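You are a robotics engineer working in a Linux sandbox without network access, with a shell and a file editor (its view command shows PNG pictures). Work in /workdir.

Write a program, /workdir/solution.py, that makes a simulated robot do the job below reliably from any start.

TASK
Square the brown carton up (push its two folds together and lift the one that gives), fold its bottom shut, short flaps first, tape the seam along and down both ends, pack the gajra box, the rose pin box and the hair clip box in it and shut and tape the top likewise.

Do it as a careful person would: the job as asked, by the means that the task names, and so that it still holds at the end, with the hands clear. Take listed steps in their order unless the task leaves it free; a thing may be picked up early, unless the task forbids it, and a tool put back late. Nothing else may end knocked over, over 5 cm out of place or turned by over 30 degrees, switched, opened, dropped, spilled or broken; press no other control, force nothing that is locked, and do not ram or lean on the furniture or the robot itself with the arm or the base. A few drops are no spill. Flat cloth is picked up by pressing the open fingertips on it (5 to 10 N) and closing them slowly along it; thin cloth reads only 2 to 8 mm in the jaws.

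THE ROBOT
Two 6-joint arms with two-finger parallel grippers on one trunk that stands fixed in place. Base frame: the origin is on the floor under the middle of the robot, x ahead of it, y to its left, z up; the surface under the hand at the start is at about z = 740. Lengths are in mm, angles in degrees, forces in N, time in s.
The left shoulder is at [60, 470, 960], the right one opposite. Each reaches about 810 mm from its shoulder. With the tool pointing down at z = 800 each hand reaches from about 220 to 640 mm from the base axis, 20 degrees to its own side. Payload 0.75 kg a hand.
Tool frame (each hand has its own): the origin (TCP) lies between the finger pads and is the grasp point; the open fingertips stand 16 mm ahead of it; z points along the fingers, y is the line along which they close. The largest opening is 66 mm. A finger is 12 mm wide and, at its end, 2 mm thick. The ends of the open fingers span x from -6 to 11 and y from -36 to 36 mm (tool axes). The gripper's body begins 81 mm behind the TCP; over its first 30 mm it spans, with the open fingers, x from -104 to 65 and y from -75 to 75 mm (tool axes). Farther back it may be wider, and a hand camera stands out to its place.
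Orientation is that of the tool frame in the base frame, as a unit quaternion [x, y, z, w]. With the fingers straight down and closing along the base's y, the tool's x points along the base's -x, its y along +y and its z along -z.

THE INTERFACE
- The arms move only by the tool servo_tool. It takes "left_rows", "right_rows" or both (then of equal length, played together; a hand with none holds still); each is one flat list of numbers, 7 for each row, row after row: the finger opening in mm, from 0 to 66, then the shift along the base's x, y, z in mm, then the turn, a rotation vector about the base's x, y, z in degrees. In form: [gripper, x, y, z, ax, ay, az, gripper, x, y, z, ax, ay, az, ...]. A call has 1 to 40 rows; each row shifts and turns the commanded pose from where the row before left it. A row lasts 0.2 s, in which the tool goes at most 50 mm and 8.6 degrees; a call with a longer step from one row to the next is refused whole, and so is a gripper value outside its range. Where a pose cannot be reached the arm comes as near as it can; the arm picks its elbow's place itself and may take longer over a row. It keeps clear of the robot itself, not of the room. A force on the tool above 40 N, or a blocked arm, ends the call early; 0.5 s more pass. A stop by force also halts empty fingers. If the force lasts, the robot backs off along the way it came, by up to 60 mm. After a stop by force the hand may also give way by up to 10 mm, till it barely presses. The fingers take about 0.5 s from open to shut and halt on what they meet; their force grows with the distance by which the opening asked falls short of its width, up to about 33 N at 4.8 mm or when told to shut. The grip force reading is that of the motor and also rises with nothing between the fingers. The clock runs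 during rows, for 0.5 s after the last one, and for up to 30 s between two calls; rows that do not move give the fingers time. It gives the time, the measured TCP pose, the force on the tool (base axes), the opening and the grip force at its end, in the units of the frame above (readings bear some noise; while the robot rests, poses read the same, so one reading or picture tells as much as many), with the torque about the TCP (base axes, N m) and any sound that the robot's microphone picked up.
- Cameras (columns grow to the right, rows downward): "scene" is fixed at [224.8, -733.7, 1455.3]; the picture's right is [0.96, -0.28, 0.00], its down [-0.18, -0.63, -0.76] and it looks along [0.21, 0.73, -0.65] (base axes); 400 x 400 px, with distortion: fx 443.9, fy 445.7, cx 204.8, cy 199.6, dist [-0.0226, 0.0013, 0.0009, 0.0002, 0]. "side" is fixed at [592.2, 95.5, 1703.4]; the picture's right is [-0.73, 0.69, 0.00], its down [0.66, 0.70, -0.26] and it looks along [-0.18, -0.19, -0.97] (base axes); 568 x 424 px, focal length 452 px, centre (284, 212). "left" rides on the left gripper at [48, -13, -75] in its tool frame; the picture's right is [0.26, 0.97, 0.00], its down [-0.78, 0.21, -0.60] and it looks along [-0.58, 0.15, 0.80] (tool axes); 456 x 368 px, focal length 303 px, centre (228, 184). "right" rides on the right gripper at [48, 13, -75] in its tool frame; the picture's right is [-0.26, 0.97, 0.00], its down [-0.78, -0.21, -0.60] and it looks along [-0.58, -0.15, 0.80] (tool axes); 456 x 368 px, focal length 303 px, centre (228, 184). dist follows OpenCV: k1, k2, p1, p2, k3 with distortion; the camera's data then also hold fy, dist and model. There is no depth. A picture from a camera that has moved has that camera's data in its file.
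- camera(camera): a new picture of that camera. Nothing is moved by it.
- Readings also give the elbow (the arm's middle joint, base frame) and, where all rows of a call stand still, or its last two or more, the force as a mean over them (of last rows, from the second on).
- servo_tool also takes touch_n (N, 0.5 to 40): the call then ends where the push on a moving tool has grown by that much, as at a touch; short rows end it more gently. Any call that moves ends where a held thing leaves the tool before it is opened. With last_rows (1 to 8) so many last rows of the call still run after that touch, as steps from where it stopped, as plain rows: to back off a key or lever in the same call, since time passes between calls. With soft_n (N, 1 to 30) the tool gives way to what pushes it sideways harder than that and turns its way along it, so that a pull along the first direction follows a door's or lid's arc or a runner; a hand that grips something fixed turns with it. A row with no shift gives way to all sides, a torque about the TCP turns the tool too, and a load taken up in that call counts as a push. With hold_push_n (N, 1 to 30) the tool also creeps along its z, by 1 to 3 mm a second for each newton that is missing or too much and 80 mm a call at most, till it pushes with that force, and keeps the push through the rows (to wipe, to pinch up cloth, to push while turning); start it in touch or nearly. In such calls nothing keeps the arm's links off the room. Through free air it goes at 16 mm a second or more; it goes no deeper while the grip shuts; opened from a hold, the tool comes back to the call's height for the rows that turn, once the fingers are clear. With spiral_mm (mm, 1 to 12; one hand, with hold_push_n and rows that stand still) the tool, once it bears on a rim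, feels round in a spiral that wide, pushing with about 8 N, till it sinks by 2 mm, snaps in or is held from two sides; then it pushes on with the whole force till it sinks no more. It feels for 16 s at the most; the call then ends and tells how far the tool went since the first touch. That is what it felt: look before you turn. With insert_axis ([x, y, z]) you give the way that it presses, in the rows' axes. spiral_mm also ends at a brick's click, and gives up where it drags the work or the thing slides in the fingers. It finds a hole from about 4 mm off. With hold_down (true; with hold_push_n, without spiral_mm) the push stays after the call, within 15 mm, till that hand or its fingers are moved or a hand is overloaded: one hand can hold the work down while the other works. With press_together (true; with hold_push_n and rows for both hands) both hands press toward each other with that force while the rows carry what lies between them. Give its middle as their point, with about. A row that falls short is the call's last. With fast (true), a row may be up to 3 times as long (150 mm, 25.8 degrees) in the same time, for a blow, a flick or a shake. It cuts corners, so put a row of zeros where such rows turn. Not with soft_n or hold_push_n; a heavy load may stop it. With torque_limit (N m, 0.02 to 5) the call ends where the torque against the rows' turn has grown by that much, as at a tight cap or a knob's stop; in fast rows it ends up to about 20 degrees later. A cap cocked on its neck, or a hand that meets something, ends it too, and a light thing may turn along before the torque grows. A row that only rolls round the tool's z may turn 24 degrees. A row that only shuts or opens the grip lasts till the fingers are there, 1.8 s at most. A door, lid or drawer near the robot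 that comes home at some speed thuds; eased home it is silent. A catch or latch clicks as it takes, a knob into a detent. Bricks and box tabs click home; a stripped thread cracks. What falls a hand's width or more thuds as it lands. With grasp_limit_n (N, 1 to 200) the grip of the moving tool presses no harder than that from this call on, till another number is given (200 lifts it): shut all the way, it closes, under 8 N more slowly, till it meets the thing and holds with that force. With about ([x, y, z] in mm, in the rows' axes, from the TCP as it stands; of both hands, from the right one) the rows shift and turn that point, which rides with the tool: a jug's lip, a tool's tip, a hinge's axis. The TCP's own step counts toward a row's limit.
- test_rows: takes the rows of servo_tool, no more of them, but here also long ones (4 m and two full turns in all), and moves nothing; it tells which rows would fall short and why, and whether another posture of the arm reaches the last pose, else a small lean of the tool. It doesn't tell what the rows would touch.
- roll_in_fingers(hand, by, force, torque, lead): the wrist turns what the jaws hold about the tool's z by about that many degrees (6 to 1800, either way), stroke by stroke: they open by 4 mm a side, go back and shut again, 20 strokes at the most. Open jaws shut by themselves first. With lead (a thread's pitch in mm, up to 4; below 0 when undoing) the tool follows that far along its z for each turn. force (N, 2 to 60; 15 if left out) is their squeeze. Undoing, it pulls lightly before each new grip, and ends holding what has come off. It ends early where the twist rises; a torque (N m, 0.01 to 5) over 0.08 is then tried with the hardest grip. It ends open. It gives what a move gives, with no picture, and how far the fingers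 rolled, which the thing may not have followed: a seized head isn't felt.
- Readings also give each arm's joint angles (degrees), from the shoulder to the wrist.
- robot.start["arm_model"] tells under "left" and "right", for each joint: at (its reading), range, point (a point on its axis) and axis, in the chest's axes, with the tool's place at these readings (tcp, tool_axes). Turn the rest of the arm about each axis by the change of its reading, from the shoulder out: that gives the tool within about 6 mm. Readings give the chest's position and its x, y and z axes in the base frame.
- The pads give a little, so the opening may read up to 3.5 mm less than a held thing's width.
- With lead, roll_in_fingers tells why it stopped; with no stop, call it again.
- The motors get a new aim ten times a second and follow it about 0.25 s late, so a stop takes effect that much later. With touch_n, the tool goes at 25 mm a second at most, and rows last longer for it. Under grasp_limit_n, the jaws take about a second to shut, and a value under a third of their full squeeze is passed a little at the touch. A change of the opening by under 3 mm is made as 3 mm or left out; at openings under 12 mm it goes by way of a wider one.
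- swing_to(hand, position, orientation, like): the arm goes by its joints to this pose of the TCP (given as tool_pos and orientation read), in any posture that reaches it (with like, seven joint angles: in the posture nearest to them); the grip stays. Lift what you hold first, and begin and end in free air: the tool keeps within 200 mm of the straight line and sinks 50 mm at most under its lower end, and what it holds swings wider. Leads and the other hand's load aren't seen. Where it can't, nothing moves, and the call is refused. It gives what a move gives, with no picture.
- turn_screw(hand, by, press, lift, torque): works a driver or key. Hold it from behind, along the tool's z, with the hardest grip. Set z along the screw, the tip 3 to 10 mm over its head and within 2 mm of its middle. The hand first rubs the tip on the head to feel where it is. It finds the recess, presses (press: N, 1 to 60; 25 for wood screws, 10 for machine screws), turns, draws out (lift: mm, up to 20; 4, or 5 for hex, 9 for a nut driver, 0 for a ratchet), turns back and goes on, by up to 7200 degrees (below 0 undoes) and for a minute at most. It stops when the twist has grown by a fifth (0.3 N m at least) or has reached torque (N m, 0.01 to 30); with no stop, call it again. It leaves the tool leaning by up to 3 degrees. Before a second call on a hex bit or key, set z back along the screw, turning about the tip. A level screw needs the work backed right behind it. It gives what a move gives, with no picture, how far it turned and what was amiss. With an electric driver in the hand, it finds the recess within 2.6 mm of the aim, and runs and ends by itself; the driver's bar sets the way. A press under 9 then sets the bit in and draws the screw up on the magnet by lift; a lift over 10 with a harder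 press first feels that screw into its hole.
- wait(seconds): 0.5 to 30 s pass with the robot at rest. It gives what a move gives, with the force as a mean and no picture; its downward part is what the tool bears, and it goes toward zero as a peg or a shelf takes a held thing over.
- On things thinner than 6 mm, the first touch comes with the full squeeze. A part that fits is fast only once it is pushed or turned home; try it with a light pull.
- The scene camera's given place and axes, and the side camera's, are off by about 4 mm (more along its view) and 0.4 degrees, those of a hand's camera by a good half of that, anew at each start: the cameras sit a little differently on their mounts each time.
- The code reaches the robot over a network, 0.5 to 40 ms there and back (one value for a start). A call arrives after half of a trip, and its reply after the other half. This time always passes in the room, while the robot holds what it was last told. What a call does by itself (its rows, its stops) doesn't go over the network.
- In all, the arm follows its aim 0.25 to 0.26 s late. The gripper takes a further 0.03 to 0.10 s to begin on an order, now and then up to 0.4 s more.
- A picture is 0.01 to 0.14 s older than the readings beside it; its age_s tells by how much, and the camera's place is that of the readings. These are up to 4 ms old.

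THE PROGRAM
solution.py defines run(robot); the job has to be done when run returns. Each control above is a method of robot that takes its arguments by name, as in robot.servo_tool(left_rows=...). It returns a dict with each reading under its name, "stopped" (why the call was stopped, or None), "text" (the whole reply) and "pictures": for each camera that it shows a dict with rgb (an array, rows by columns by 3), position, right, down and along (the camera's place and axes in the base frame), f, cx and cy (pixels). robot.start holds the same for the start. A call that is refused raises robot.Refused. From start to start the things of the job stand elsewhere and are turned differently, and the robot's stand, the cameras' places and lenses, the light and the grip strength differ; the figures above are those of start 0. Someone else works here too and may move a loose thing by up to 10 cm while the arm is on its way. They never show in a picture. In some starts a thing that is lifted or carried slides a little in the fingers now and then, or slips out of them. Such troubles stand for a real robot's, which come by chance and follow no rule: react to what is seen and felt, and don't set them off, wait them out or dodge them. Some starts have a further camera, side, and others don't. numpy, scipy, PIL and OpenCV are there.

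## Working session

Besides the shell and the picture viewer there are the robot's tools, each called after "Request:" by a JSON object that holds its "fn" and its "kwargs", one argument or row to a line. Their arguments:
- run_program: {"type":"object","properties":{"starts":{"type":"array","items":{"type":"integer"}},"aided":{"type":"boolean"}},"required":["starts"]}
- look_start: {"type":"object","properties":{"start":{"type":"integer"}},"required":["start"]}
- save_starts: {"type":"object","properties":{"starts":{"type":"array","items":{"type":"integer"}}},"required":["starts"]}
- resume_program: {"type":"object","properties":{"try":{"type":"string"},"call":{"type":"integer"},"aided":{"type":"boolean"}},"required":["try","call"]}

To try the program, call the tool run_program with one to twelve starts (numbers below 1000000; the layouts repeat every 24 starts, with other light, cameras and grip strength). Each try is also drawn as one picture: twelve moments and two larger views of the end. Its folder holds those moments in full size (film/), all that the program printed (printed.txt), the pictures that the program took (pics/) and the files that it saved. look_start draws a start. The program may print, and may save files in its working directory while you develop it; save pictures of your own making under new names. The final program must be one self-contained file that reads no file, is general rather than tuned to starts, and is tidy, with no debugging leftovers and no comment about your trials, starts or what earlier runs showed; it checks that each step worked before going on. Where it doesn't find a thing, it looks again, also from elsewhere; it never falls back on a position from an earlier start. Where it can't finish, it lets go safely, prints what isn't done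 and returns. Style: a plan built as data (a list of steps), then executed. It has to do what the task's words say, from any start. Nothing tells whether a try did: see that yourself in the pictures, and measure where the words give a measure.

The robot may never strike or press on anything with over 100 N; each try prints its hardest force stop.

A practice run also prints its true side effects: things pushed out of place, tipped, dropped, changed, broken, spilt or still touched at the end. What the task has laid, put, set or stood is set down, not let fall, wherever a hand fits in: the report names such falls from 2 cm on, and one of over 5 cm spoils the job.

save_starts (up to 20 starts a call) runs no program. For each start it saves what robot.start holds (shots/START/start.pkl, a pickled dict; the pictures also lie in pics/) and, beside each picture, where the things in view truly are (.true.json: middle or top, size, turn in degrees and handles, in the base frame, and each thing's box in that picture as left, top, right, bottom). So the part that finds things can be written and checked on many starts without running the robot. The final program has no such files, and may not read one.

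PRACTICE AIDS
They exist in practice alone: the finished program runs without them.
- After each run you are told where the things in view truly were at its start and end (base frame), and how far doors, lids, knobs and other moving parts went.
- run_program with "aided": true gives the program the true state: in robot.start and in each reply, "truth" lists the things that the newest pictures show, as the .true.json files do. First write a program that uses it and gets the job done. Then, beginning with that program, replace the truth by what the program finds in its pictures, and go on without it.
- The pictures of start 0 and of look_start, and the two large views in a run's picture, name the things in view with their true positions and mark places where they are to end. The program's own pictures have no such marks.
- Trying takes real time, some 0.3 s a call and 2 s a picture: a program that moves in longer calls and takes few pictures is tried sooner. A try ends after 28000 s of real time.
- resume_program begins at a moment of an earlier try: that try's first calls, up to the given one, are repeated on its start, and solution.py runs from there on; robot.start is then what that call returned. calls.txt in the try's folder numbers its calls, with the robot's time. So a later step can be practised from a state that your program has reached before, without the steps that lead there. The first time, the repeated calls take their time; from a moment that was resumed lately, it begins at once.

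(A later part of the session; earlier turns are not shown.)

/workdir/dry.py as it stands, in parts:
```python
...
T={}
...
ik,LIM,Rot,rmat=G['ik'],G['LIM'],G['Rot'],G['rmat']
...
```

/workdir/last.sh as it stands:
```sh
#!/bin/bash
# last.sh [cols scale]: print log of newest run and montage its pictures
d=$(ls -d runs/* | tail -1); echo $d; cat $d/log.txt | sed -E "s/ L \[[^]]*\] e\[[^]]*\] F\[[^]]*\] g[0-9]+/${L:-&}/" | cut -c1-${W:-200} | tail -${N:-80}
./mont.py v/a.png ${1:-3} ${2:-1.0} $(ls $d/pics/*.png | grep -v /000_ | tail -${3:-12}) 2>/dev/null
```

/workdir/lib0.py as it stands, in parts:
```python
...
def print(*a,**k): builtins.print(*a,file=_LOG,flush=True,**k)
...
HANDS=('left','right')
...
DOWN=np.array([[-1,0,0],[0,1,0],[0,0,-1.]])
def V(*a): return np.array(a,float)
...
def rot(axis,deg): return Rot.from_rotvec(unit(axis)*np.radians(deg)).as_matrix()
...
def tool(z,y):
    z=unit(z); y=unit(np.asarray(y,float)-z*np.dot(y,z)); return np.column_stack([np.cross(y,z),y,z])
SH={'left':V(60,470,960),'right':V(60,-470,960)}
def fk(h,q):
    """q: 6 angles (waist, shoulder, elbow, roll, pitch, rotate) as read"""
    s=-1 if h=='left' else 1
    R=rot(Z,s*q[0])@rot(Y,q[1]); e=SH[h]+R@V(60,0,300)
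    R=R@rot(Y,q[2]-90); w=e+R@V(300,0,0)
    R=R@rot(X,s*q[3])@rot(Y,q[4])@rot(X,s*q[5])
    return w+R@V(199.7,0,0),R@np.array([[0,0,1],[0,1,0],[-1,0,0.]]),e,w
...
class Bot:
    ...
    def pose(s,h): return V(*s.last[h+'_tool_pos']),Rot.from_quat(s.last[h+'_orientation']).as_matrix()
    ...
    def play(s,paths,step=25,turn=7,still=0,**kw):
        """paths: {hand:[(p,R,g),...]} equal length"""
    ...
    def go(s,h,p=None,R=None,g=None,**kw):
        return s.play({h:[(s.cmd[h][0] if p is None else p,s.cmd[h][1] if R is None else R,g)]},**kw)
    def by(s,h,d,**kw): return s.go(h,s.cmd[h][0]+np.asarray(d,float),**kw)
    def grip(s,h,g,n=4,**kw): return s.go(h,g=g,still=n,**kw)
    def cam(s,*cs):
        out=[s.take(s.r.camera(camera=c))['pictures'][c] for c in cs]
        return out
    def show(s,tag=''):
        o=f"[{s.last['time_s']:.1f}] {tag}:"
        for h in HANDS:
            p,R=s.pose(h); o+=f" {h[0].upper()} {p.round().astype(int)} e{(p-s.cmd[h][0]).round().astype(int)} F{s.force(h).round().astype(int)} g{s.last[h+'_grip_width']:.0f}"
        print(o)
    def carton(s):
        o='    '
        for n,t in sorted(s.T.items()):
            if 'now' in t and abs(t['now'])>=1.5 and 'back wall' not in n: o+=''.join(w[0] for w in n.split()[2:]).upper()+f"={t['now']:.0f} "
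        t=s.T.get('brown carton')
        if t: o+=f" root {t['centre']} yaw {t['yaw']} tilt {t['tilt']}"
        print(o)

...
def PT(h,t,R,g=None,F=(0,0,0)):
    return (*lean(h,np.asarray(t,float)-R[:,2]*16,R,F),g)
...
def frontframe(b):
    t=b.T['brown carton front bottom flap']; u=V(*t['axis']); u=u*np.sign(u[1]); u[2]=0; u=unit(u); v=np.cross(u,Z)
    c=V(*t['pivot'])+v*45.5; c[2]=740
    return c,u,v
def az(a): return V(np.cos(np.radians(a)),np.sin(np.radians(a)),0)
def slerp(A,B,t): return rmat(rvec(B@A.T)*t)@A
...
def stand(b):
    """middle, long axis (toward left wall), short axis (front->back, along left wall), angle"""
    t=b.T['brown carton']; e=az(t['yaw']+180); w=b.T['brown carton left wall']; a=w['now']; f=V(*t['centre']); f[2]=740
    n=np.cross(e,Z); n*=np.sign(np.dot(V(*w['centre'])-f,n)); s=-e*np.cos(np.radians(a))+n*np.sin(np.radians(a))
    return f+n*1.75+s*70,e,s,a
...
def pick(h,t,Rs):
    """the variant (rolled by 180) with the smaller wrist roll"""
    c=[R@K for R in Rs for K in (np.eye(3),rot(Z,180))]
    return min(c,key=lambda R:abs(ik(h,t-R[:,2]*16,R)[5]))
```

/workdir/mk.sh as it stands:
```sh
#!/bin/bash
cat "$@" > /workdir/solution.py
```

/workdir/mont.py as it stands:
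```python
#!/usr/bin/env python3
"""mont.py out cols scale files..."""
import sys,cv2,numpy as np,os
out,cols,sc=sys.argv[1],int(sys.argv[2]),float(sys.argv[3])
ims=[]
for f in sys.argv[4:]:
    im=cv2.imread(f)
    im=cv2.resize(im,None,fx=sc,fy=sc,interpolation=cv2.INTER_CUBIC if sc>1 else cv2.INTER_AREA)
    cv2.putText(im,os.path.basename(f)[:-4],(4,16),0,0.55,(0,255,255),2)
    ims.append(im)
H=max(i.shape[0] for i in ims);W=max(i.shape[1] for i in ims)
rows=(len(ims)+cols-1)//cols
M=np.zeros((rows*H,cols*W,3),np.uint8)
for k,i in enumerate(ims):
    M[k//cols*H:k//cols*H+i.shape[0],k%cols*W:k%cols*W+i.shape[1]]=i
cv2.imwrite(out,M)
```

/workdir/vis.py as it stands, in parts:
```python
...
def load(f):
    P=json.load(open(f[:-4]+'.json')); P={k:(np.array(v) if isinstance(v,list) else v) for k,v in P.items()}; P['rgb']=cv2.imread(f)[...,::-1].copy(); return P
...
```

```bash
cd /workdir && ./last.sh 3 0.8 6
```

```text
runs/029_start12
[362.  -30.3 740. ] [0.7 0.7 0. ] [ 0.7 -0.7  0. ] 90.0
    BBF=3 LW=86 RW=86  root [321.0, 21.0, 856.0] yaw -136.0 tilt 90
    BBF=2 LW=83 RW=83  root [258.0, -21.0, 856.0] yaw -94.0 tilt 90
[328.4 -35.  740. ] [0.1 1.  0. ] [ 1.  -0.2  0. ] 82.6
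[array([  32. ,   10.2,  119.5,   80.7,   50.8, -118.8]), array([  24.5,   -1.1,  135.1,   84.5,   49.9, -124.2])]
    BBF=2 LW=83 RW=83  root [259.0, -22.0, 856.0] yaw -92.0 tilt 90
[248.7] fold 20: L [334  83 899] e[3 4 5] F[-2  2  1] g66 R [ 315 -142  952] e[-1 -7  0] F[-2 -2  0] g66
    BBF=2 LW=65 RBF=2 RW=65  root [293.0, -25.0, 856.0] yaw -68.0 tilt 90
[250.6] fold 45: L [333  83 899] e[1 2 5] F[-2  2  0] g66 R [ 318 -127  942] e[ 0 -9  1] F[-2 -3  0] g66
    BBF=2 LW=58 RW=58  root [293.0, -20.0, 856.0] yaw -61.0 tilt 90
[252.8] fold 75: L [336  85 899] e[1 1 6] F[-1  1  1] g66 R [ 319 -113  921] e[-1 -7  2] F[-2 -2  1] g66
    BBF=2 LW=52 RW=52  root [285.0, -11.0, 856.0] yaw -55.0 tilt 90
[254.7] fold 98: L [338  86 899] e[1 0 7] F[-1  1  1] g66 R [ 322 -110  903] e[ 0 -6  3] F[-1 -2  1] g66
    LW=50 RW=50  root [281.0, -9.0, 856.0] yaw -50.0 tilt 90
    LW=62 RW=62  root [280.0, -27.0, 856.0] yaw -49.0 tilt 90
    LW=62 RW=62  root [280.0, -27.0, 856.0] yaw -49.0 tilt 90
[261.7] fold 20: L [332  68 957] e[4 4 5] F[-2  2  0] g66 R [ 313 -156  897] e[-4 -5  3] F[-2 -1  1] g66
    LW=63 RW=63  root [279.0, -51.0, 856.0] yaw -44.0 tilt 90
[263.6] fold 45: L [330  52 945] e[3 5 5] F[-2  2  1] g66 R [ 313 -156  896] e[-5 -4  3] F[-2 -1  1] g66
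    LW=64 RW=64  root [281.0, -70.0, 856.0] yaw -41.0 tilt 90
[265.8] fold 75: L [331  40 923] e[2 5 5] F[-2  2  1] g66 R [ 313 -156  896] e[-6 -2  3] F[-1 -1  0] g66
    LW=64 RW=64  root [284.0, -83.0, 856.0] yaw -39.0 tilt 90
[267.7] fold 98: L [334  37 905] e[2 2 6] F[-1  1  1] g66 R [ 315 -159  896] e[-5 -3  4] F[-2  0  1] g66
    LW=64 RW=64  root [285.0, -88.0, 856.0] yaw -38.0 tilt 90
    LW=64 RW=64  root [288.0, -95.0, 856.0] yaw -37.0 tilt 90
    LW=64 RW=64  root [288.0, -95.0, 856.0] yaw -37.0 tilt 90
```

View /workdir/v/a.png

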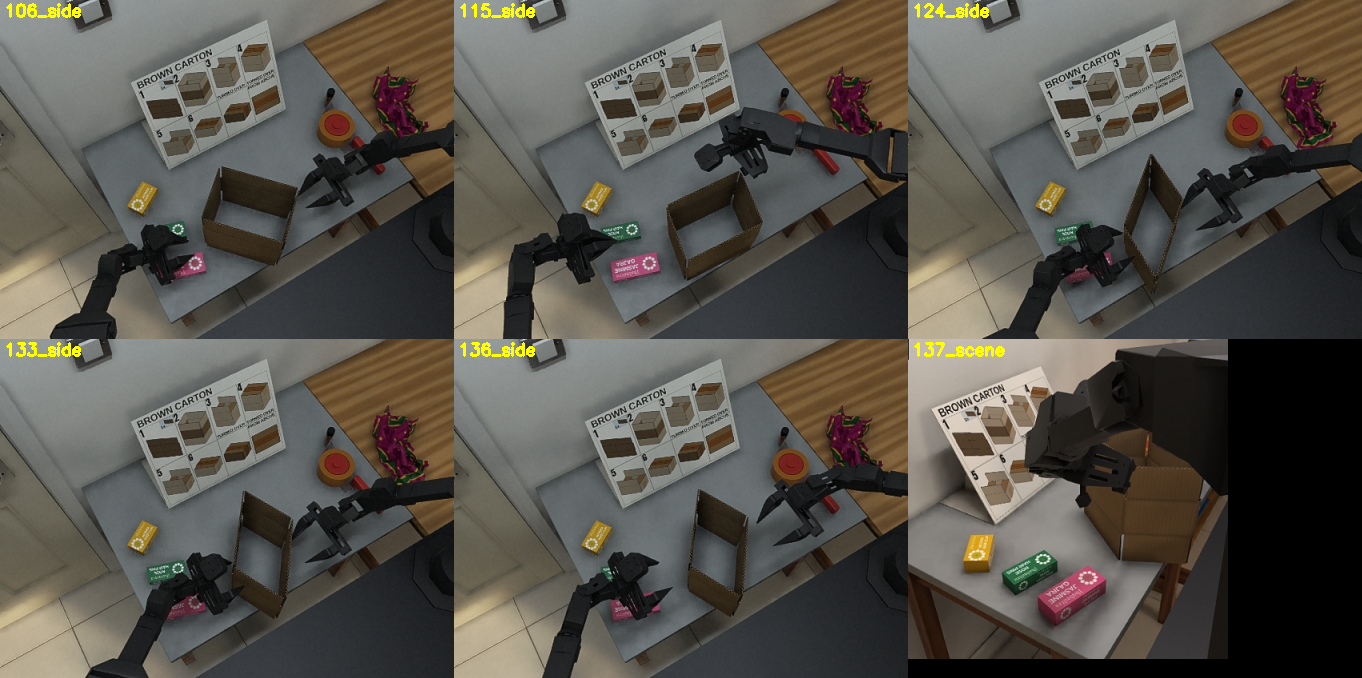

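```bash
cd /workdir; cat e8.py; cat e2.py; tail -3 runs/020_start12/calls.txt | cut -c1-200; cat runs/020_start12/log.txt | cut -c1-200 | tail -20
```

```text
def run(robot):
    b=Bot(robot); b.cam('side'); c,u,v=frontframe(b)
    t=b.T['brown carton back bottom flap']; m=V(*t['centre']); edge=m-v*35
    R=tool(v,Z)
    if ik('right',edge,R)[5]**2>ik('right',edge,tool(v,-Z))[5]**2: R=tool(v,-Z)
    print(ik('right',edge-v*40,R),ik('right',edge+v*60,R))
    b.by('left',u*20+Z*150); b.go('left',V(350,200,950),DOWN)
    b.by('right',-u*10+Z*60,g=50)
    b.play({'right':[PT('right',edge-v*50-u*100+Z*60,slerp(b.cmd['right'][1],R,.5)),PT('right',edge-v*30,R)]},still=3); b.show('front'); print(b.q('right'))
    e=b.cmd['right'][0]-b.pose('right')[0]; b.by('right',e*[0,0,1]); b.cam('right')
    b.by('right',v*108,step=10,still=2); b.show('in'); b.carton()
    b.grip('right',0); b.show('pinch'); b.carton()
    P=edge+v*78; R1=rot(Z,-35)@rot(Y,90)@rot(Z,-np.degrees(np.arctan2(v[1],v[0])))@R; P1=V(410,-70,893)
    Pm=V(400,-170,960)
    b.play({'right':[PT('right',P+Z*30,R)]},step=10,still=2); b.show('lift'); b.cam('side'); b.carton()
    b.play({'right':[PT('right',Pm,slerp(R,R1,.4)),PT('right',Pm+V(0,40,0),slerp(R,R1,.7)),PT('right',P1+Z*40,R1)]},step=12,turn=4,still=3); b.show('hang'); b.cam('side','scene'); b.carton()
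    b.play({'right':[PT('right',P1-Z*2,R1)]},step=5,still=3); b.show('down'); b.carton()
    b.grip('right',40); b.carton(); b.by('right',Z*100-Y*5,step=12); b.go('right',V(330,-300,1000)); b.cam('side','scene'); b.carton()
def frontframe(b):
    t=b.T['brown carton front bottom flap']; u=V(*t['axis']); u=u*np.sign(u[1]); u[2]=0; u=unit(u); v=np.cross(u,Z)
    c=V(*t['pivot'])+v*45.5; c[2]=740
    return c,u,v
def run(robot):
    b=Bot(robot); b.cam('side'); c,u,v=frontframe(b); print(c,u,v,b.T['brown carton front bottom flap'])
    RR=rot(v,5)@tool(-Z,-v); RL=rot(u,-47)@tool(-Z,u)
    L=c+u*35-v*106+Z*4
    b.by('left',u*10+Z*80)
    print(ik('left',*PT('left',L,RL)[:2]))
    b.play({'left':[PT('left',L+u*130-v*60+Z*100,RL,66),PT('left',L-v*30+Z*50,RL,66),PT('left',L+Z*15,RL,66)]},still=2); b.show('at')
    b.play({'left':[PT('left',L,RL,66,-Z*10)]},step=5,still=2); b.show('pin')
    def wp(a,r=120): return c+u*(-100-r*np.cos(np.radians(a))-9*np.sin(np.radians(a)))+Z*(3+r*np.sin(np.radians(a))-4*np.cos(np.radians(a)))
    def arc(*A,n=2):
        for a in A:
            b.play({'right':[PT('right',wp(a)-u*max(0,(111-a)*.35),RR,30)]},step=8,still=n); b.show(f'arc {a}'); b.carton()
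    arc(60,80,100,115,125,135); b.cam('side')
    arc(120,100,85,70)
    arc(100,125,145); b.cam('side')
    arc(125,105,90,75)
    b.cam('side','scene')
54 194.7 s servo_tool
55 194.7 s camera
56 194.7 s camera
[  77.4   35.9  141.6 -106.6   89.3   87.6] [  57.6   37.1  132.5 -126.    83.9   81.6]
   extra {'right hand out of reach, approached as far as the arm can': "row 14 (row 14: the arm would meet the robot's body; short by 3.0 mm and 1.0 degrees)"}
   STOPPED None
[171.6] front: L [347 195 949] e[-3 -5 -1] F[ 3 -1  0] g0 R [ 306 -232  868] e[0 0 0] F[-1  0  2] g50
[  78.3   34.4  143.7 -105.7   88.    87.3]
[175.4] in: L [347 195 949] e[-3 -5 -1] F[ 2 -2  0] g0 R [ 411 -224  868] e[-2  1  0] F[-1 -1  2] g50
    LW=61 RW=61  root [463.0, -146.0, 742.0] yaw -86.0 tilt 0
[177.2] pinch: L [347 195 949] e[-3 -5 -1] F[ 3 -2  0] g0 R [ 411 -224  867] e[-2  1 -1] F[-1 -1  1] g3
    LW=64 RW=61  root [463.0, -155.0, 743.0] yaw -87.0 tilt 1
[178.9] lift: L [347 195 949] e[-3 -5 -1] F[ 2 -2  0] g0 R [ 411 -219  888] e[ -2  -2 -11] F[ 0 -1 -3] g3
    LW=64 RW=61  root [467.0, -152.0, 765.0] yaw -88.0 tilt 1
[185.2] hang: L [347 195 949] e[-3 -5 -1] F[ 3 -2  0] g0 R [408 -68 942] e[-2  1 -7] F[-4 -4 -2] g3
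    LW=65 RW=65  root [328.0, 31.0, 870.0] yaw -125.0 tilt 86
[188.1] down: L [347 195 949] e[-3 -5 -1] F[ 3 -2  0] g0 R [413 -69 913] e[3 1 6] F[ 2  2 13] g3
    BBF=2 FTF=2 LW=71 RW=71  root [322.0, 32.0, 856.0] yaw -125.0 tilt 90
    FTF=2 LW=71 RW=71  root [322.0, 32.0, 856.0] yaw -125.0 tilt 90
    FTF=2 LW=71 RW=71  root [322.0, 32.0, 856.0] yaw -125.0 tilt 90
```

```bash
cd /workdir && cat >> flap.py <<'E'
def pinchfold(b,h,m,o,hw,zh,angles,r=34):
    H=m+o*hw+Z*zh; ax=np.cross(o,Z); R0=pick(h,H+Z*r,[tool(-Z,o)])
    def fp(A,rr=r,g=None): K=rot(ax,A); return PT(h,H+K@(Z*rr+o*1.75),K@R0,g)
    b.play({h:[fp(0,100,50),fp(0,r,50)]},step=15,still=2); b.grip(h,0); b.show('pinch'); b.carton()
    for A in angles:
        b.play({h:[fp(A-5),fp(A)]},step=6,turn=4,still=2); b.show(f'fold {A}'); b.carton()
    b.cam('side'); b.grip(h,25,2); b.play({h:[fp(A,95),fp(0,130)]},step=15); b.carton()
E
cat > e12.py <<'E'
def run(robot):
    b=Bot(robot); b.cam('side'); c,u,v=frontframe(b)
    t=b.T['brown carton back bottom flap']; m=V(*t['centre']); edge=m-v*35
    R=tool(v,Z)
    if ik('right',edge,R)[5]**2>ik('right',edge,tool(v,-Z))[5]**2: R=tool(v,-Z)
    b.by('left',u*20+Z*150); b.go('left',V(350,250,950),DOWN)
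    b.by('right',-u*10+Z*60,g=50)
    b.play({'right':[PT('right',edge-v*50-u*100+Z*60,slerp(b.cmd['right'][1],R,.5)),PT('right',edge-v*20,R)]},still=3)
    e=b.cmd['right'][0]-b.pose('right')[0]; b.by('right',e*[0,0,1])
    b.by('right',v*98,step=10,still=2)
    b.grip('right',0); b.carton()
    P=edge+v*78; R1=rot(Y,90)@rot(Z,-np.degrees(np.arctan2(v[1],v[0])))@R; P1=V(420,-75,893)
    Pm=V(420,-190,960)
    b.play({'right':[PT('right',P+Z*30,R)]},step=10,still=2)
    b.play({'right':[PT('right',Pm,slerp(R,R1,.4)),PT('right',Pm+V(0,40,0),slerp(R,R1,.7)),PT('right',Pm+V(0,60,-20),R1),PT('right',P1+Z*40,rot(Z,50)@R1)]},step=12,turn=4,still=3); b.show('hang'); b.carton()
    R1=rot(Z,50)@R1
    b.play({'right':[PT('right',P1+Z*2,R1)]},step=5,still=3); b.show('down'); b.carton()
    b.grip('right',40); b.carton(); b.by('right',Z*100-Y*45,step=12); b.go('right',V(330,-300,1000)); b.cam('side','scene'); b.carton()
    m,e,s,a=stand(b); print(m,e,s,a)
    if e[0]>-.5 or s[1]<0: m,e,s=V(360,-110,740),az(140),az(31)
    o=np.cross(s,Z); o*=np.sign(o@e)
    pinchfold(b,'right',m-e*100+o*100,-o,100,158,[10,20,30,40,50,60]); b.cam('side')
E
./mk.sh lib0.py flap.py e12.py; ./dry.py 18 2>&1 | tail -5
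```

```text
call 5 right [ 313. -239.  878.] [  76.   27.  146. -107.   82.   85.]
call 27 right [ 393. -102.  965.] [ 64.  49.  46. -47. 112.  25.]
dry ok 28 calls
```

Request:
{"fn": "resume_program", "kwargs": {
  "try": "018_start12",
  "call": 36,
  "aided": true
}}

```text
start 12: the program ran to its end; ended at 219 s after 28 calls; force stops 0; side effects: none; picture: runs/030_start12/film.png
truly, at the start (base frame, mm): brown carton middle [443.0, -66.0, 742.0], turned -90.0 degrees; gajra box middle [363.0, 180.0, 758.0], turned 73.0 degrees; brown carton inside top [403.0, -66.0, 813.0], turned -90.0 degrees; rose pin box middle [469.0, 170.0, 755.0], turned 72.0 degrees; hair clip box middle [594.0, 182.0, 757.0], turned -57.0 degrees; brown carton back bottom flap middle [362.0, -206.0, 751.0], turned to 0.0 degrees (shut 90.0, open 0.0); brown carton front bottom flap middle [362.0, -66.0, 742.0], turned to 0.0 degrees (shut 90.0, open 0.0); brown carton left bottom flap middle [366.0, -36.0, 748.0], turned to 0.0 degrees (shut 90.0, open 0.0); brown carton back wall middle [443.0, -206.0, 751.0], turned to 178.0 degrees (shut 90.0, open 0.0); brown carton left wall middle [443.0, -36.0, 748.0], turned to 2.0 degrees (shut 90.0, open 0.0); brown carton back top flap middle [524.0, -206.0, 751.0], turned to 0.0 degrees (shut 90.0, open 0.0); brown carton front top flap middle [524.0, -66.0, 742.0], turned to 0.0 degrees (shut 90.0, open 0.0); brown carton left top flap middle [520.0, -36.0, 748.0], turned to 0.0 degrees (shut 90.0, open 0.0); red tape gun middle [462.0, -437.0, 769.0], turned 2.0 degrees
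truly, at the end (base frame, mm): brown carton middle [257.0, -200.0, 856.0], turned -63.0 degrees; gajra box middle [363.0, 180.0, 758.0], turned 73.0 degrees; brown carton inside top [321.0, -167.0, 896.0], turned -63.0 degrees; rose pin box middle [469.0, 170.0, 755.0], turned 72.0 degrees; hair clip box middle [594.0, 182.0, 757.0], turned -57.0 degrees; brown carton back bottom flap middle [407.0, -220.0, 936.0], turned to -15.1 degrees (shut 90.0, open 0.0); brown carton right bottom flap middle [373.0, -302.0, 934.0], turned to 1.3 degrees (shut 90.0, open 0.0); brown carton back wall middle [398.0, -224.0, 856.0], turned to 127.9 degrees (shut 90.0, open 0.0); brown carton left bottom flap middle [283.0, -121.0, 934.0], turned to 0.0 degrees (shut 90.0, open 0.0); brown carton front bottom flap middle [258.0, -200.0, 938.0], turned to 0.2 degrees (shut 90.0, open 0.0); brown carton right wall middle [373.0, -303.0, 856.0], turned to 52.1 degrees (shut 90.0, open 0.0); brown carton left wall middle [282.0, -121.0, 856.0], turned to 52.1 degrees (shut 90.0, open 0.0); brown carton back top flap middle [401.0, -223.0, 775.0], turned to -5.2 degrees (shut 90.0, open 0.0); brown carton right top flap middle [373.0, -303.0, 779.0], turned to 0.1 degrees (shut 90.0, open 0.0); brown carton left top flap middle [283.0, -121.0, 779.0], turned to -1.3 degrees (shut 90.0, open 0.0); brown carton front top flap middle [258.0, -200.0, 775.0], turned to 1.4 degrees (shut 90.0, open 0.0)
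truly, parts that move: brown carton back bottom flap turns from 90 (shut) to 0 (open) degrees: 0 at the start, -15.1 to 0.7 on the way, -15.1 at the end; brown carton front bottom flap turns from 90 (shut) to 0 (open) degrees: 0 at the start, 0 to 0.2 on the way, 0.2 at the end; brown carton left bottom flap turns from 90 (shut) to 0 (open) degrees: 0 at the start, 0 to 0 on the way, 0 at the end; brown carton back wall turns from 90 (shut) to 0 (open) degrees: 178 at the start, 116 to 178 on the way, 127.9 at the end; brown carton left wall turns from 90 (shut) to 0 (open) degrees: 2 at the start, 2 to 64 on the way, 52.1 at the end; brown carton back top flap turns from 90 (shut) to 0 (open) degrees: 0 at the start, -5.2 to 3.1 on the way, -5.2 at the end; brown carton front top flap turns from 90 (shut) to 0 (open) degrees: 0 at the start, 0 to 1.4 on the way, 1.4 at the end; brown carton left top flap turns from 90 (shut) to 0 (open) degrees: 0 at the start, -1.3 to 0 on the way, -1.3 at the end
```

```bash
cd /workdir && L=" " ./last.sh 2 1.0 4
```

```text
runs/030_start12
   extra {'right hand out of reach, approached as far as the arm can': "row 14 (row 14: the arm would meet the robot's body; short by 3.0 mm and 1.0 degrees)"}
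   STOPPED None
    LW=63 RW=63  root [463.0, -154.0, 743.0] yaw -87.0 tilt 1
[187.7] hang:  R [420 -76 942] e[ 0 -1 -7] F[-4 -4 -2] g3
    LW=64 RW=64  root [306.0, -153.0, 883.0] yaw -40.0 tilt 92
[190.4] down:  R [433 -80 917] e[13 -5  6] F[ 5  0 12] g3
    BTF=3 LW=64 RW=64  root [316.0, -154.0, 864.0] yaw -40.0 tilt 93
    LW=64 RW=64  root [318.0, -161.0, 856.0] yaw -38.0 tilt 90
    LW=55 RW=55  root [236.0, -216.0, 842.0] yaw -63.0 tilt 62
[ 306.8 -225.4  740. ] [-0.5  0.9  0. ] [ 1.  -0.1 -0. ] 54.6
[203.8] pinch:  R [ 438 -175  948] e[0 1 0] F[0 0 1] g0
    BBF=-15 BTF=-5 LW=52 RW=52  root [257.0, -200.0, 856.0] yaw -63.0 tilt 90
[205.5] fold 10:  R [ 431 -170  943] e[-2 -2 -5] F[-3 -3 -1] g0
    BBF=-15 BTF=-5 LW=52 RW=52  root [257.0, -200.0, 856.0] yaw -63.0 tilt 90
[207.2] fold 20:  R [ 427 -161  942] e[-2  0 -4] F[-2 -3  0] g0
    BBF=-15 BTF=-5 LW=52 RW=52  root [257.0, -200.0, 856.0] yaw -63.0 tilt 90
[208.9] fold 30:  R [ 423 -154  939] e[-1  1 -3] F[-3 -3  0] g0
    BBF=-15 BTF=-5 LW=52 RW=52  root [257.0, -200.0, 856.0] yaw -63.0 tilt 90
[210.7] fold 40:  R [ 419 -147  935] e[-2  0 -3] F[-2 -4  0] g0
    BBF=-15 BTF=-5 LW=52 RW=52  root [257.0, -200.0, 856.0] yaw -63.0 tilt 90
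[212.4] fold 50:  R [ 415 -142  926] e[-3  1 -5] F[-3 -4  0] g0
    BBF=-15 BTF=-5 LW=52 RW=52  root [257.0, -200.0, 856.0] yaw -63.0 tilt 90
[214.1] fold 60:  R [ 414 -138  920] e[-1  0 -4] F[-2 -4  0] g0
    BBF=-15 BTF=-5 LW=52 RW=52  root [257.0, -200.0, 856.0] yaw -63.0 tilt 90
    BBF=-15 BTF=-5 LW=52 RW=52  root [257.0, -200.0, 856.0] yaw -63.0 tilt 90
```

View /workdir/v/a.png

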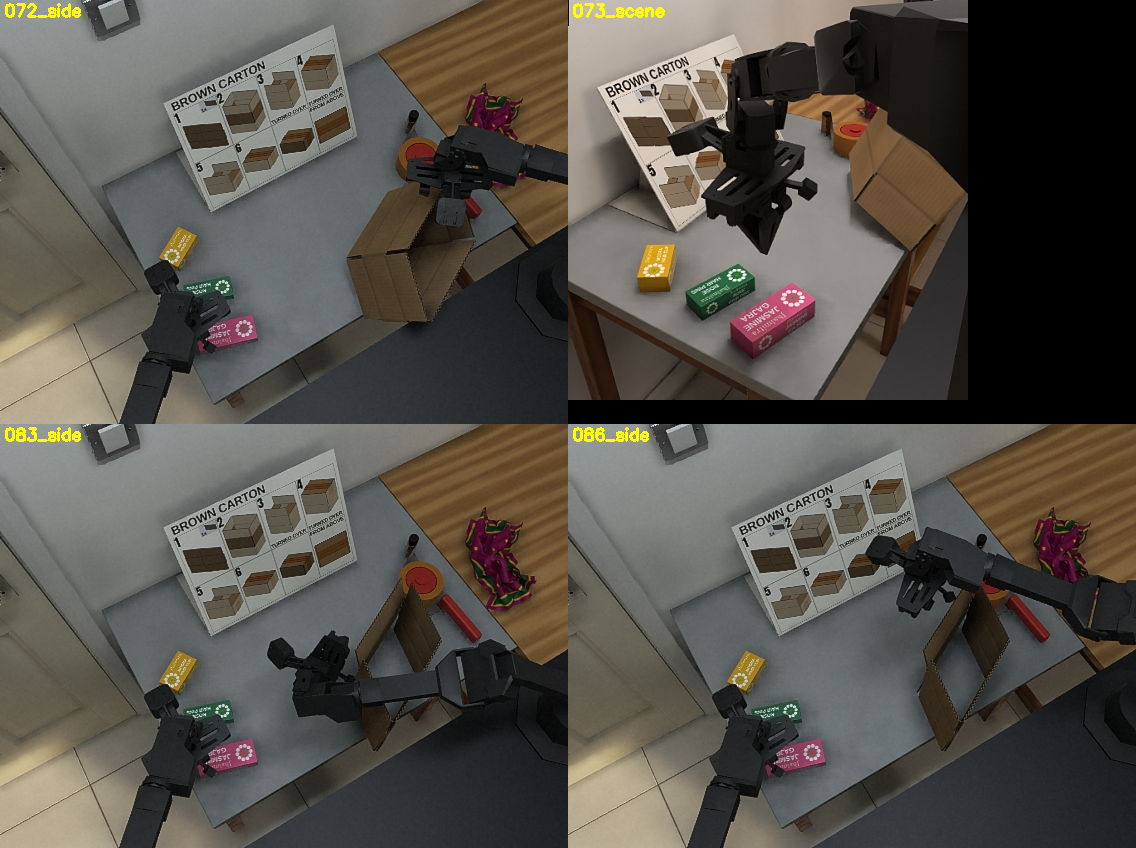

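```bash
cd /workdir && sed -n 36,52p runs/030_start12/calls.txt | tr '\n' ';' ; cat > e12b.py <<'E'
def run(robot):
    b=Bot(robot); b.cam('side')
    b.by('right',Z*60,step=12); b.by('right',Z*30+V(-10,-10,0)); b.go('right',V(330,-300,1020)); b.cam('side'); b.carton()
    m,e,s,a=stand(b); print(m,e,s,a)
    o=np.cross(s,Z); o*=np.sign(o@e)
    pinchfold(b,'right',m-e*100+o*100,-o,100,158,[10,20,30,40,50,60]); b.cam('side')
E
./mk.sh lib0.py flap.py e12b.py
```

```text
36 162.8 s servo_tool;37 162.8 s camera;38 164.7 s servo_tool;39 167.6 s servo_tool;40 168.7 s servo_tool;41 172.1 s servo_tool;42 172.8 s servo_tool;43 175.7 s servo_tool;44 177.4 s servo_tool;45 179.2 s servo_tool;46 187.7 s servo_tool;47 190.4 s servo_tool;48 192.1 s servo_tool;49 194.6 s servo_tool;50 196.9 s servo_tool;51 196.9 s camera;52 196.9 s camera;
```

Request:
{"fn": "resume_program", "kwargs": {
  "try": "030_start12",
  "call": 48,
  "aided": true
}}

```text
start 12: the program ran to its end; ended at 220 s after 17 calls; force stops 0; side effects: carton front bottom is still touched; picture: runs/031_start12/film.png
truly, at the start (base frame, mm): brown carton middle [443.0, -66.0, 742.0], turned -90.0 degrees; gajra box middle [363.0, 180.0, 758.0], turned 73.0 degrees; brown carton inside top [403.0, -66.0, 813.0], turned -90.0 degrees; rose pin box middle [469.0, 170.0, 755.0], turned 72.0 degrees; hair clip box middle [594.0, 182.0, 757.0], turned -57.0 degrees; brown carton back bottom flap middle [362.0, -206.0, 751.0], turned to 0.0 degrees (shut 90.0, open 0.0); brown carton front bottom flap middle [362.0, -66.0, 742.0], turned to 0.0 degrees (shut 90.0, open 0.0); brown carton left bottom flap middle [366.0, -36.0, 748.0], turned to 0.0 degrees (shut 90.0, open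 0.0); brown carton back wall middle [443.0, -206.0, 751.0], turned to 178.0 degrees (shut 90.0, open 0.0); brown carton left wall middle [443.0, -36.0, 748.0], turned to 2.0 degrees (shut 90.0, open 0.0); brown carton back top flap middle [524.0, -206.0, 751.0], turned to 0.0 degrees (shut 90.0, open 0.0); brown carton front top flap middle [524.0, -66.0, 742.0], turned to 0.0 degrees (shut 90.0, open 0.0); brown carton left top flap middle [520.0, -36.0, 748.0], turned to 0.0 degrees (shut 90.0, open 0.0); red tape gun middle [462.0, -437.0, 769.0], turned 2.0 degrees
truly, at the end (base frame, mm): brown carton middle [300.0, -235.0, 796.0], turned -59.0 degrees; gajra box middle [363.0, 180.0, 758.0], turned 73.0 degrees; brown carton inside top [288.0, -287.0, 858.0], turned -59.0 degrees; rose pin box middle [469.0, 170.0, 755.0], turned 72.0 degrees; hair clip box middle [594.0, 182.0, 757.0], turned -57.0 degrees; brown carton back wall middle [371.0, -345.0, 851.0], turned to 126.1 degrees (shut 90.0, open 0.0); brown carton back top flap middle [440.0, -302.0, 848.0], turned to 1.2 degrees (shut 90.0, open 0.0); brown carton back bottom flap middle [303.0, -388.0, 854.0], turned to 0.6 degrees (shut 90.0, open 0.0); brown carton left wall middle [292.0, -217.0, 879.0], turned to 53.9 degrees (shut 90.0, open 0.0); brown carton left top flap middle [357.0, -175.0, 876.0], turned to 0.0 degrees (shut 90.0, open 0.0); brown carton left bottom flap middle [226.0, -258.0, 881.0], turned to 0.0 degrees (shut 90.0, open 0.0); brown carton right wall middle [380.0, -363.0, 769.0], turned to 53.9 degrees (shut 90.0, open 0.0); brown carton right top flap middle [445.0, -322.0, 767.0], turned to 1.1 degrees (shut 90.0, open 0.0); brown carton right bottom flap middle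 [314.0, -404.0, 772.0], turned to 1.2 degrees (shut 90.0, open 0.0); brown carton front top flap middle [369.0, -192.0, 794.0], turned to 1.3 degrees (shut 90.0, open 0.0); brown carton front bottom flap middle [231.0, -278.0, 799.0], turned to 1.5 degrees (shut 90.0, open 0.0)
truly, parts that move: brown carton back bottom flap turns from 90 (shut) to 0 (open) degrees: 0 at the start, 0 to 0.6 on the way, 0.6 at the end; brown carton front bottom flap turns from 90 (shut) to 0 (open) degrees: 0 at the start, 0 to 1.9 on the way, 1.5 at the end; brown carton left bottom flap turns from 90 (shut) to 0 (open) degrees: 0 at the start, 0 to 0 on the way, 0 at the end; brown carton back wall turns from 90 (shut) to 0 (open) degrees: 178 at the start, 116 to 178 on the way, 126.1 at the end; brown carton left wall turns from 90 (shut) to 0 (open) degrees: 2 at the start, 2 to 64 on the way, 53.9 at the end; brown carton back top flap turns from 90 (shut) to 0 (open) degrees: 0 at the start, 0 to 3.1 on the way, 1.2 at the end; brown carton front top flap turns from 90 (shut) to 0 (open) degrees: 0 at the start, 0 to 1.4 on the way, 1.3 at the end; brown carton left top flap turns from 90 (shut) to 0 (open) degrees: 0 at the start, 0 to 0 on the way, 0 at the end
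```

```bash
cd /workdir && L=" " ./last.sh 3 0.8 3
```

```text
runs/031_start12
    FBF=2 LW=53 RW=53  root [256.0, -241.0, 820.0] yaw -61.0 tilt 37
[ 326.9 -249.8  740. ] [-0.5  0.9  0. ] [ 1.  -0.1 -0. ] 53.1
[204.9] pinch:  R [ 372 -338  950] e[-3  1  2] F[0 0 1] g0
    FBF=2 LW=54 RW=54  root [299.0, -235.0, 796.0] yaw -59.0 tilt 32
[206.6] fold 10:  R [ 371 -333  947] e[-5 -2  0] F[-2 -2  0] g0
    FBF=2 LW=54 RW=54  root [299.0, -235.0, 796.0] yaw -59.0 tilt 32
[208.3] fold 20:  R [ 373 -323  947] e[-5 -1  1] F[-2 -2 -1] g0
    FBF=2 LW=54 RW=54  root [299.0, -235.0, 796.0] yaw -59.0 tilt 32
[210.1] fold 30:  R [ 373 -316  943] e[-5 -2  0] F[-2 -2 -1] g0
    FBF=2 LW=54 RW=54  root [299.0, -235.0, 796.0] yaw -59.0 tilt 32
[211.8] fold 40:  R [ 375 -308  937] e[-5 -2 -1] F[-2 -2  0] g0
    FBF=2 LW=54 RW=54  root [299.0, -235.0, 796.0] yaw -59.0 tilt 32
[213.5] fold 50:  R [ 376 -302  932] e[-4 -2  0] F[-2 -2  0] g0
    FBF=2 LW=54 RW=54  root [299.0, -235.0, 796.0] yaw -59.0 tilt 32
[215.2] fold 60:  R [ 377 -297  924] e[-4 -2  0] F[-2 -2  0] g0
    FBF=2 LW=54 RW=54  root [300.0, -235.0, 796.0] yaw -59.0 tilt 32
    FBF=2 LW=54 RW=54  root [300.0, -235.0, 796.0] yaw -59.0 tilt 32
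```

View /workdir/v/a.png

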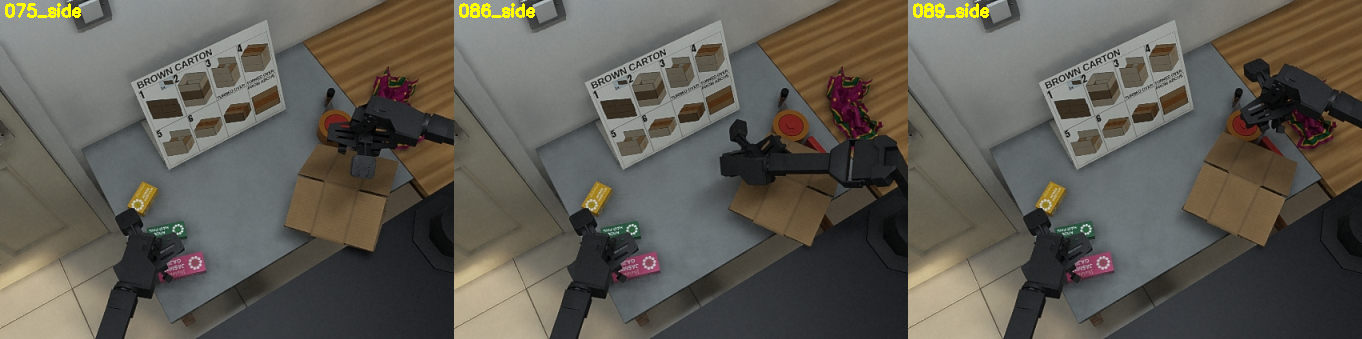

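```bash
cd /workdir && cat > dump.py <<'E'
#!/usr/bin/env python3
import sys,pickle,glob,numpy as np
np.set_printoptions(precision=0,suppress=True,linewidth=200)
d=glob.glob(f'runs/{int(sys.argv[1]):03d}_*')[0]; L=pickle.load(open(d+'/data.pkl','rb')); h=sys.argv[2]
for i,(c,r) in list(enumerate(L))[int(sys.argv[3]):int(sys.argv[4])]:
    T={t['name']:t for t in r.get('truth',[])}; t=T.get('brown carton',{})
    print(i,r['time_s'],c[h][0],np.array(r[h+'_tool_pos']),np.array(r[h+'_ft_force']),r[h+'_grip_width'],np.array(r[h+'_joint angles']),t.get('centre'),t.get('yaw'),t.get('tilt'))
E
chmod +x dump.py; ./dump.py 31 right 0 4; ./dump.py 30 right 7 13
```

```text
0 193.7 [421. -74. 969.] [419. -75. 960.] [-2. -3. -1.] 39.7 [ 48.  40.   0.  49.   0.  92. -92.] [318.0, -161.0, 856.0] -38.0 90
1 194.6 [411. -84. 999.] [412. -84. 981.] [ 1.  0. -2.] 39.7 [ 48.  38.   0.  48.   0.  96. -92.] [318.0, -161.0, 856.0] -38.0 90
2 197.1 [ 330. -300. 1020.] [ 330. -295. 1019.] [3. 1. 0.] 39.7 [  33.   -6.    0.  105.    1.   82. -107.] [256.0, -241.0, 820.0] -61.0 37
3 203.2 [ 375. -339.  948.] [ 372. -338.  952.] [-0.  0.  2.] 49.9 [ 23.   0.   0. 111.  -0.  69.  31.] [299.0, -235.0, 796.0] -59.0 32
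7 187.7 [420. -75. 949.] [420. -76. 942.] [-4. -4. -3.] 2.6 [ 48.  39.   0.  53.   0.  88. -91.] [306.0, -153.0, 883.0] -40.0 92
8 190.4 [420. -75. 911.] [433. -80. 917.] [ 5. -0. 12.] 2.9 [ 46.  40.   0.  57.  -0.  82. -92.] [316.0, -154.0, 864.0] -40.0 93
9 192.1 [420. -75. 911.] [421. -74. 909.] [1. 1. 1.] 39.7 [ 48.  40.   0.  58.   0.  82. -92.] [318.0, -161.0, 856.0] -38.0 90
10 194.6 [ 420. -120. 1011.] [ 418. -116.  992.] [ 0.  1. -2.] 39.7 [ 44.  32.   0.  56.   0.  94. -95.] [313.0, -168.0, 856.0] -41.0 88
11 196.9 [ 330. -300. 1000.] [ 333. -296.  998.] [3. 1. 0.] 39.7 [  32.   -5.    0.  108.    1.   78. -107.] [237.0, -216.0, 843.0] -63.0 62
12 202.1 [ 438. -176.  948.] [ 438. -175.  949.] [-0. -1.  1.] 49.9 [38. 26.  0. 74. -1. 80.  8.] [257.0, -200.0, 856.0] -63.0 90
```

```bash
cd /workdir && cat > fric.py <<'E'
import pickle,glob,numpy as np,matplotlib; matplotlib.use('Agg'); import matplotlib.pyplot as plt
exec(open('lib0.py').read()); import builtins; print=builtins.print
D=[]
for d in sorted(glob.glob('runs/0*_start12')):
    try: L=pickle.load(open(d+'/data.pkl','rb'))
    except: continue
    for h in HANDS:
        prev=None
        for c,r in L:
            qc=ik(h,*c[h]); qm=np.delete(V(*r[h+'_joint angles']),2)
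            if qc is None: continue
            if prev is not None and abs(qc-prev).max()>.3 and abs(qc-qm).max()<6:
                p,R,e,w=fk(h,qm); D.append((h=='left',*(qm-qc),*(qc-prev),np.hypot(*(w-SH[h])[:2])/1000,np.hypot(*(w-e)[:2])/1000))
            prev=qc
D=np.array(D); print(D.shape)
fig,ax=plt.subplots(2,6,figsize=(16,5.5))
for k in (0,1):
    S=D[D[:,0]==k]
    for j in range(6):
        ax[k,j].scatter(S[:,13],S[:,1+j],c=np.clip(S[:,7+j],-2,2),cmap='coolwarm',s=6); ax[k,j].set_ylim(-2.5,2.5); ax[k,j].grid()
plt.tight_layout(); plt.savefig('v/a.png',dpi=80)
E
python3 fric.py
```

```text
Traceback (most recent call last):
  File "/workdir/fric.py", line 1, in <module>
    import pickle,glob,numpy as np,matplotlib; matplotlib.use('Agg'); import matplotlib.pyplot as plt
    ^^^^^^^^^^^^^^^^^^^^^^^^^^^^^^^^^^^^^^^^^
ModuleNotFoundError: No module named 'matplotlib'
```

View /workdir/v/a.png

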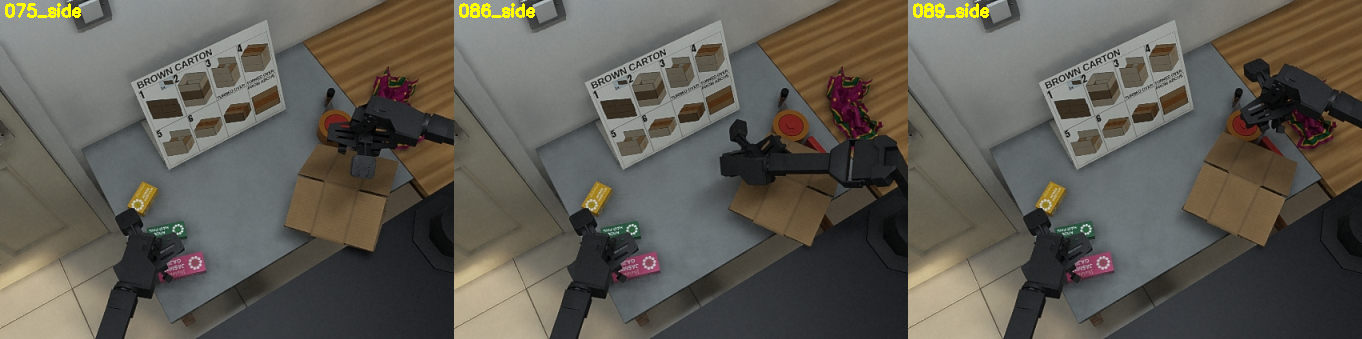

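```bash
cd /workdir && sed -i 's/,matplotlib; matplotlib.use(.Agg.); import matplotlib.pyplot as plt//; /^fig/,$d' fric.py && cat >> fric.py <<'E'
np.set_printoptions(precision=2)
for k in (0,1):
    S=D[D[:,0]==k]
    for j in range(6):
        o=f'{k} q{j+1}'
        for sg in (-1,1):
            M=S[S[:,7+j]*sg>2]
            if len(M)>2: o+=f'   dir{sg:+} n{len(M)} {np.percentile(M[:,1+j],[15,50,85])}'
        print(o)
S=D[D[:,0]==0]
for j,c in((1,13),(2,14)):
  for sg in(-1,1):
    M=S[S[:,7+j]*sg>1.5]
    print(j,sg,[(round(lo,2),round(float(np.median(M[(M[:,c]>lo)&(M[:,c]<lo+.05),1+j])),2)) for lo in np.arange(.15,.6,.05).tolist() if ((M[:,c]>lo)&(M[:,c]<lo+.05)).sum()>2])
E
python3 fric.py
```

```text
(371, 15)
0 q1   dir-1 n61 [-0.6   0.04  0.5 ]   dir+1 n69 [-0.9  -0.31  0.2 ]
0 q2   dir-1 n76 [-0.29  0.85  1.58]   dir+1 n75 [-1.23 -0.53  0.59]
0 q3   dir-1 n73 [-0.59  0.35  1.23]   dir+1 n75 [-1.73 -0.74  0.29]
0 q4   dir-1 n41 [-0.48  0.08  0.72]   dir+1 n52 [-0.92  0.28  1.58]
0 q5   dir-1 n70 [-0.26  0.52  2.06]   dir+1 n67 [-0.24  0.61  1.75]
0 q6   dir-1 n87 [-2.25 -0.7   0.67]   dir+1 n48 [-1.54 -0.98  0.22]
1 q1   dir-1 n20 [-0.26 -0.05  0.5 ]   dir+1 n29 [-1.15 -0.57 -0.16]
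1 q2   dir-1 n17 [0.07 0.78 2.11]   dir+1 n28 [-1.21 -0.76  1.1 ]
1 q3   dir-1 n30 [-1.94 -0.18  0.4 ]   dir+1 n25 [-2.31 -1.23  0.11]
1 q4   dir-1 n20 [-0.82  0.49  1.1 ]   dir+1 n27 [-1.57  0.39  1.29]
1 q5   dir-1 n21 [-0.48  1.3   1.88]   dir+1 n21 [-0.14  1.25  1.59]
1 q6   dir-1 n33 [-1.48 -0.48  1.19]   dir+1 n28 [-3.15 -0.59  0.56]
1 -1 [(0.15, 0.37), (0.2, 0.16), (0.25, 0.19), (0.3, 0.66), (0.35, 0.99), (0.4, 1.55), (0.45, 0.85), (0.5, 1.54)]
1 1 [(0.25, -1.05), (0.3, -0.98), (0.35, -0.71), (0.4, 0.06), (0.45, 0.23), (0.5, -0.58)]
2 -1 [(0.15, 1.91), (0.2, 0.87), (0.25, 0.27)]
2 1 [(0.15, -0.52), (0.2, -0.96), (0.25, -0.94)]
```

```bash
cd /workdir && python3 - <<'E'
s=open('e12b.py').read()
s=s.replace("b.by('right',Z*30+V(-10,-10,0)); b.go('right',V(330,-300,1020))","b.go('right',b.cmd['right'][0]+Z*65,rot(az(-40),15)@b.cmd['right'][1]); b.show('up'); b.go('right',V(330,-300,1040))")
open('e12b.py','w').write(s)
E
./mk.sh lib0.py flap.py e12b.py; ./dry.py 30 9 | tail
```

```text
call 16 right [ 429. -124.  975.] [ 57.  49.  41. -42. 113.  23.]
dry ok 17 calls
```

Request:
{"fn": "resume_program", "kwargs": {
  "try": "030_start12",
  "call": 48,
  "aided": true
}}

```text
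start 12: the program ran to its end; ended at 219 s after 17 calls; force stops 0; side effects: none; picture: runs/032_start12/film.png
truly, at the start (base frame, mm): brown carton middle [443.0, -66.0, 742.0], turned -90.0 degrees; gajra box middle [363.0, 180.0, 758.0], turned 73.0 degrees; brown carton inside top [403.0, -66.0, 813.0], turned -90.0 degrees; rose pin box middle [469.0, 170.0, 755.0], turned 72.0 degrees; hair clip box middle [594.0, 182.0, 757.0], turned -57.0 degrees; brown carton back bottom flap middle [362.0, -206.0, 751.0], turned to 0.0 degrees (shut 90.0, open 0.0); brown carton front bottom flap middle [362.0, -66.0, 742.0], turned to 0.0 degrees (shut 90.0, open 0.0); brown carton left bottom flap middle [366.0, -36.0, 748.0], turned to 0.0 degrees (shut 90.0, open 0.0); brown carton back wall middle [443.0, -206.0, 751.0], turned to 178.0 degrees (shut 90.0, open 0.0); brown carton left wall middle [443.0, -36.0, 748.0], turned to 2.0 degrees (shut 90.0, open 0.0); brown carton back top flap middle [524.0, -206.0, 751.0], turned to 0.0 degrees (shut 90.0, open 0.0); brown carton front top flap middle [524.0, -66.0, 742.0], turned to 0.0 degrees (shut 90.0, open 0.0); brown carton left top flap middle [520.0, -36.0, 748.0], turned to 0.0 degrees (shut 90.0, open 0.0); red tape gun middle [462.0, -437.0, 769.0], turned 2.0 degrees
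truly, at the end (base frame, mm): brown carton middle [312.0, -112.0, 856.0], turned -48.0 degrees; gajra box middle [363.0, 180.0, 758.0], turned 73.0 degrees; brown carton inside top [366.0, -64.0, 896.0], turned -48.0 degrees; rose pin box middle [469.0, 170.0, 755.0], turned 72.0 degrees; hair clip box middle [594.0, 182.0, 757.0], turned -57.0 degrees; brown carton right bottom flap middle [441.0, -149.0, 932.0], turned to 19.5 degrees (shut 90.0, open 0.0); brown carton back bottom flap middle [448.0, -54.0, 938.0], turned to -6.4 degrees (shut 90.0, open 0.0); brown carton right wall middle [446.0, -160.0, 856.0], turned to 69.8 degrees (shut 90.0, open 0.0); brown carton front bottom flap middle [312.0, -111.0, 938.0], turned to 0.2 degrees (shut 90.0, open 0.0); brown carton back wall middle [445.0, -57.0, 856.0], turned to 110.2 degrees (shut 90.0, open 0.0); brown carton left bottom flap middle [311.0, -8.0, 934.0], turned to 0.0 degrees (shut 90.0, open 0.0); brown carton right top flap middle [446.0, -161.0, 779.0], turned to -0.9 degrees (shut 90.0, open 0.0); brown carton left wall middle [311.0, -8.0, 856.0], turned to 69.8 degrees (shut 90.0, open 0.0); brown carton back top flap middle [444.0, -58.0, 775.0], turned to 1.3 degrees (shut 90.0, open 0.0); brown carton left top flap middle [311.0, -8.0, 779.0], turned to -0.0 degrees (shut 90.0, open 0.0); brown carton front top flap middle [313.0, -111.0, 775.0], turned to 1.2 degrees (shut 90.0, open 0.0)
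truly, parts that move: brown carton back bottom flap turns from 90 (shut) to 0 (open) degrees: 0 at the start, -19.8 to 0.4 on the way, -6.4 at the end; brown carton front bottom flap turns from 90 (shut) to 0 (open) degrees: 0 at the start, 0 to 0.2 on the way, 0.2 at the end; brown carton left bottom flap turns from 90 (shut) to 0 (open) degrees: 0 at the start, 0 to 0 on the way, 0 at the end; brown carton back wall turns from 90 (shut) to 0 (open) degrees: 178 at the start, 106 to 178 on the way, 110.2 at the end; brown carton left wall turns from 90 (shut) to 0 (open) degrees: 2 at the start, 2 to 74 on the way, 69.8 at the end; brown carton back top flap turns from 90 (shut) to 0 (open) degrees: 0 at the start, 0 to 12.8 on the way, 1.3 at the end; brown carton front top flap turns from 90 (shut) to 0 (open) degrees: 0 at the start, 0 to 1.3 on the way, 1.2 at the end; brown carton left top flap turns from 90 (shut) to 0 (open) degrees: 0 at the start, 0 to 0 on the way, -0 at the end
```

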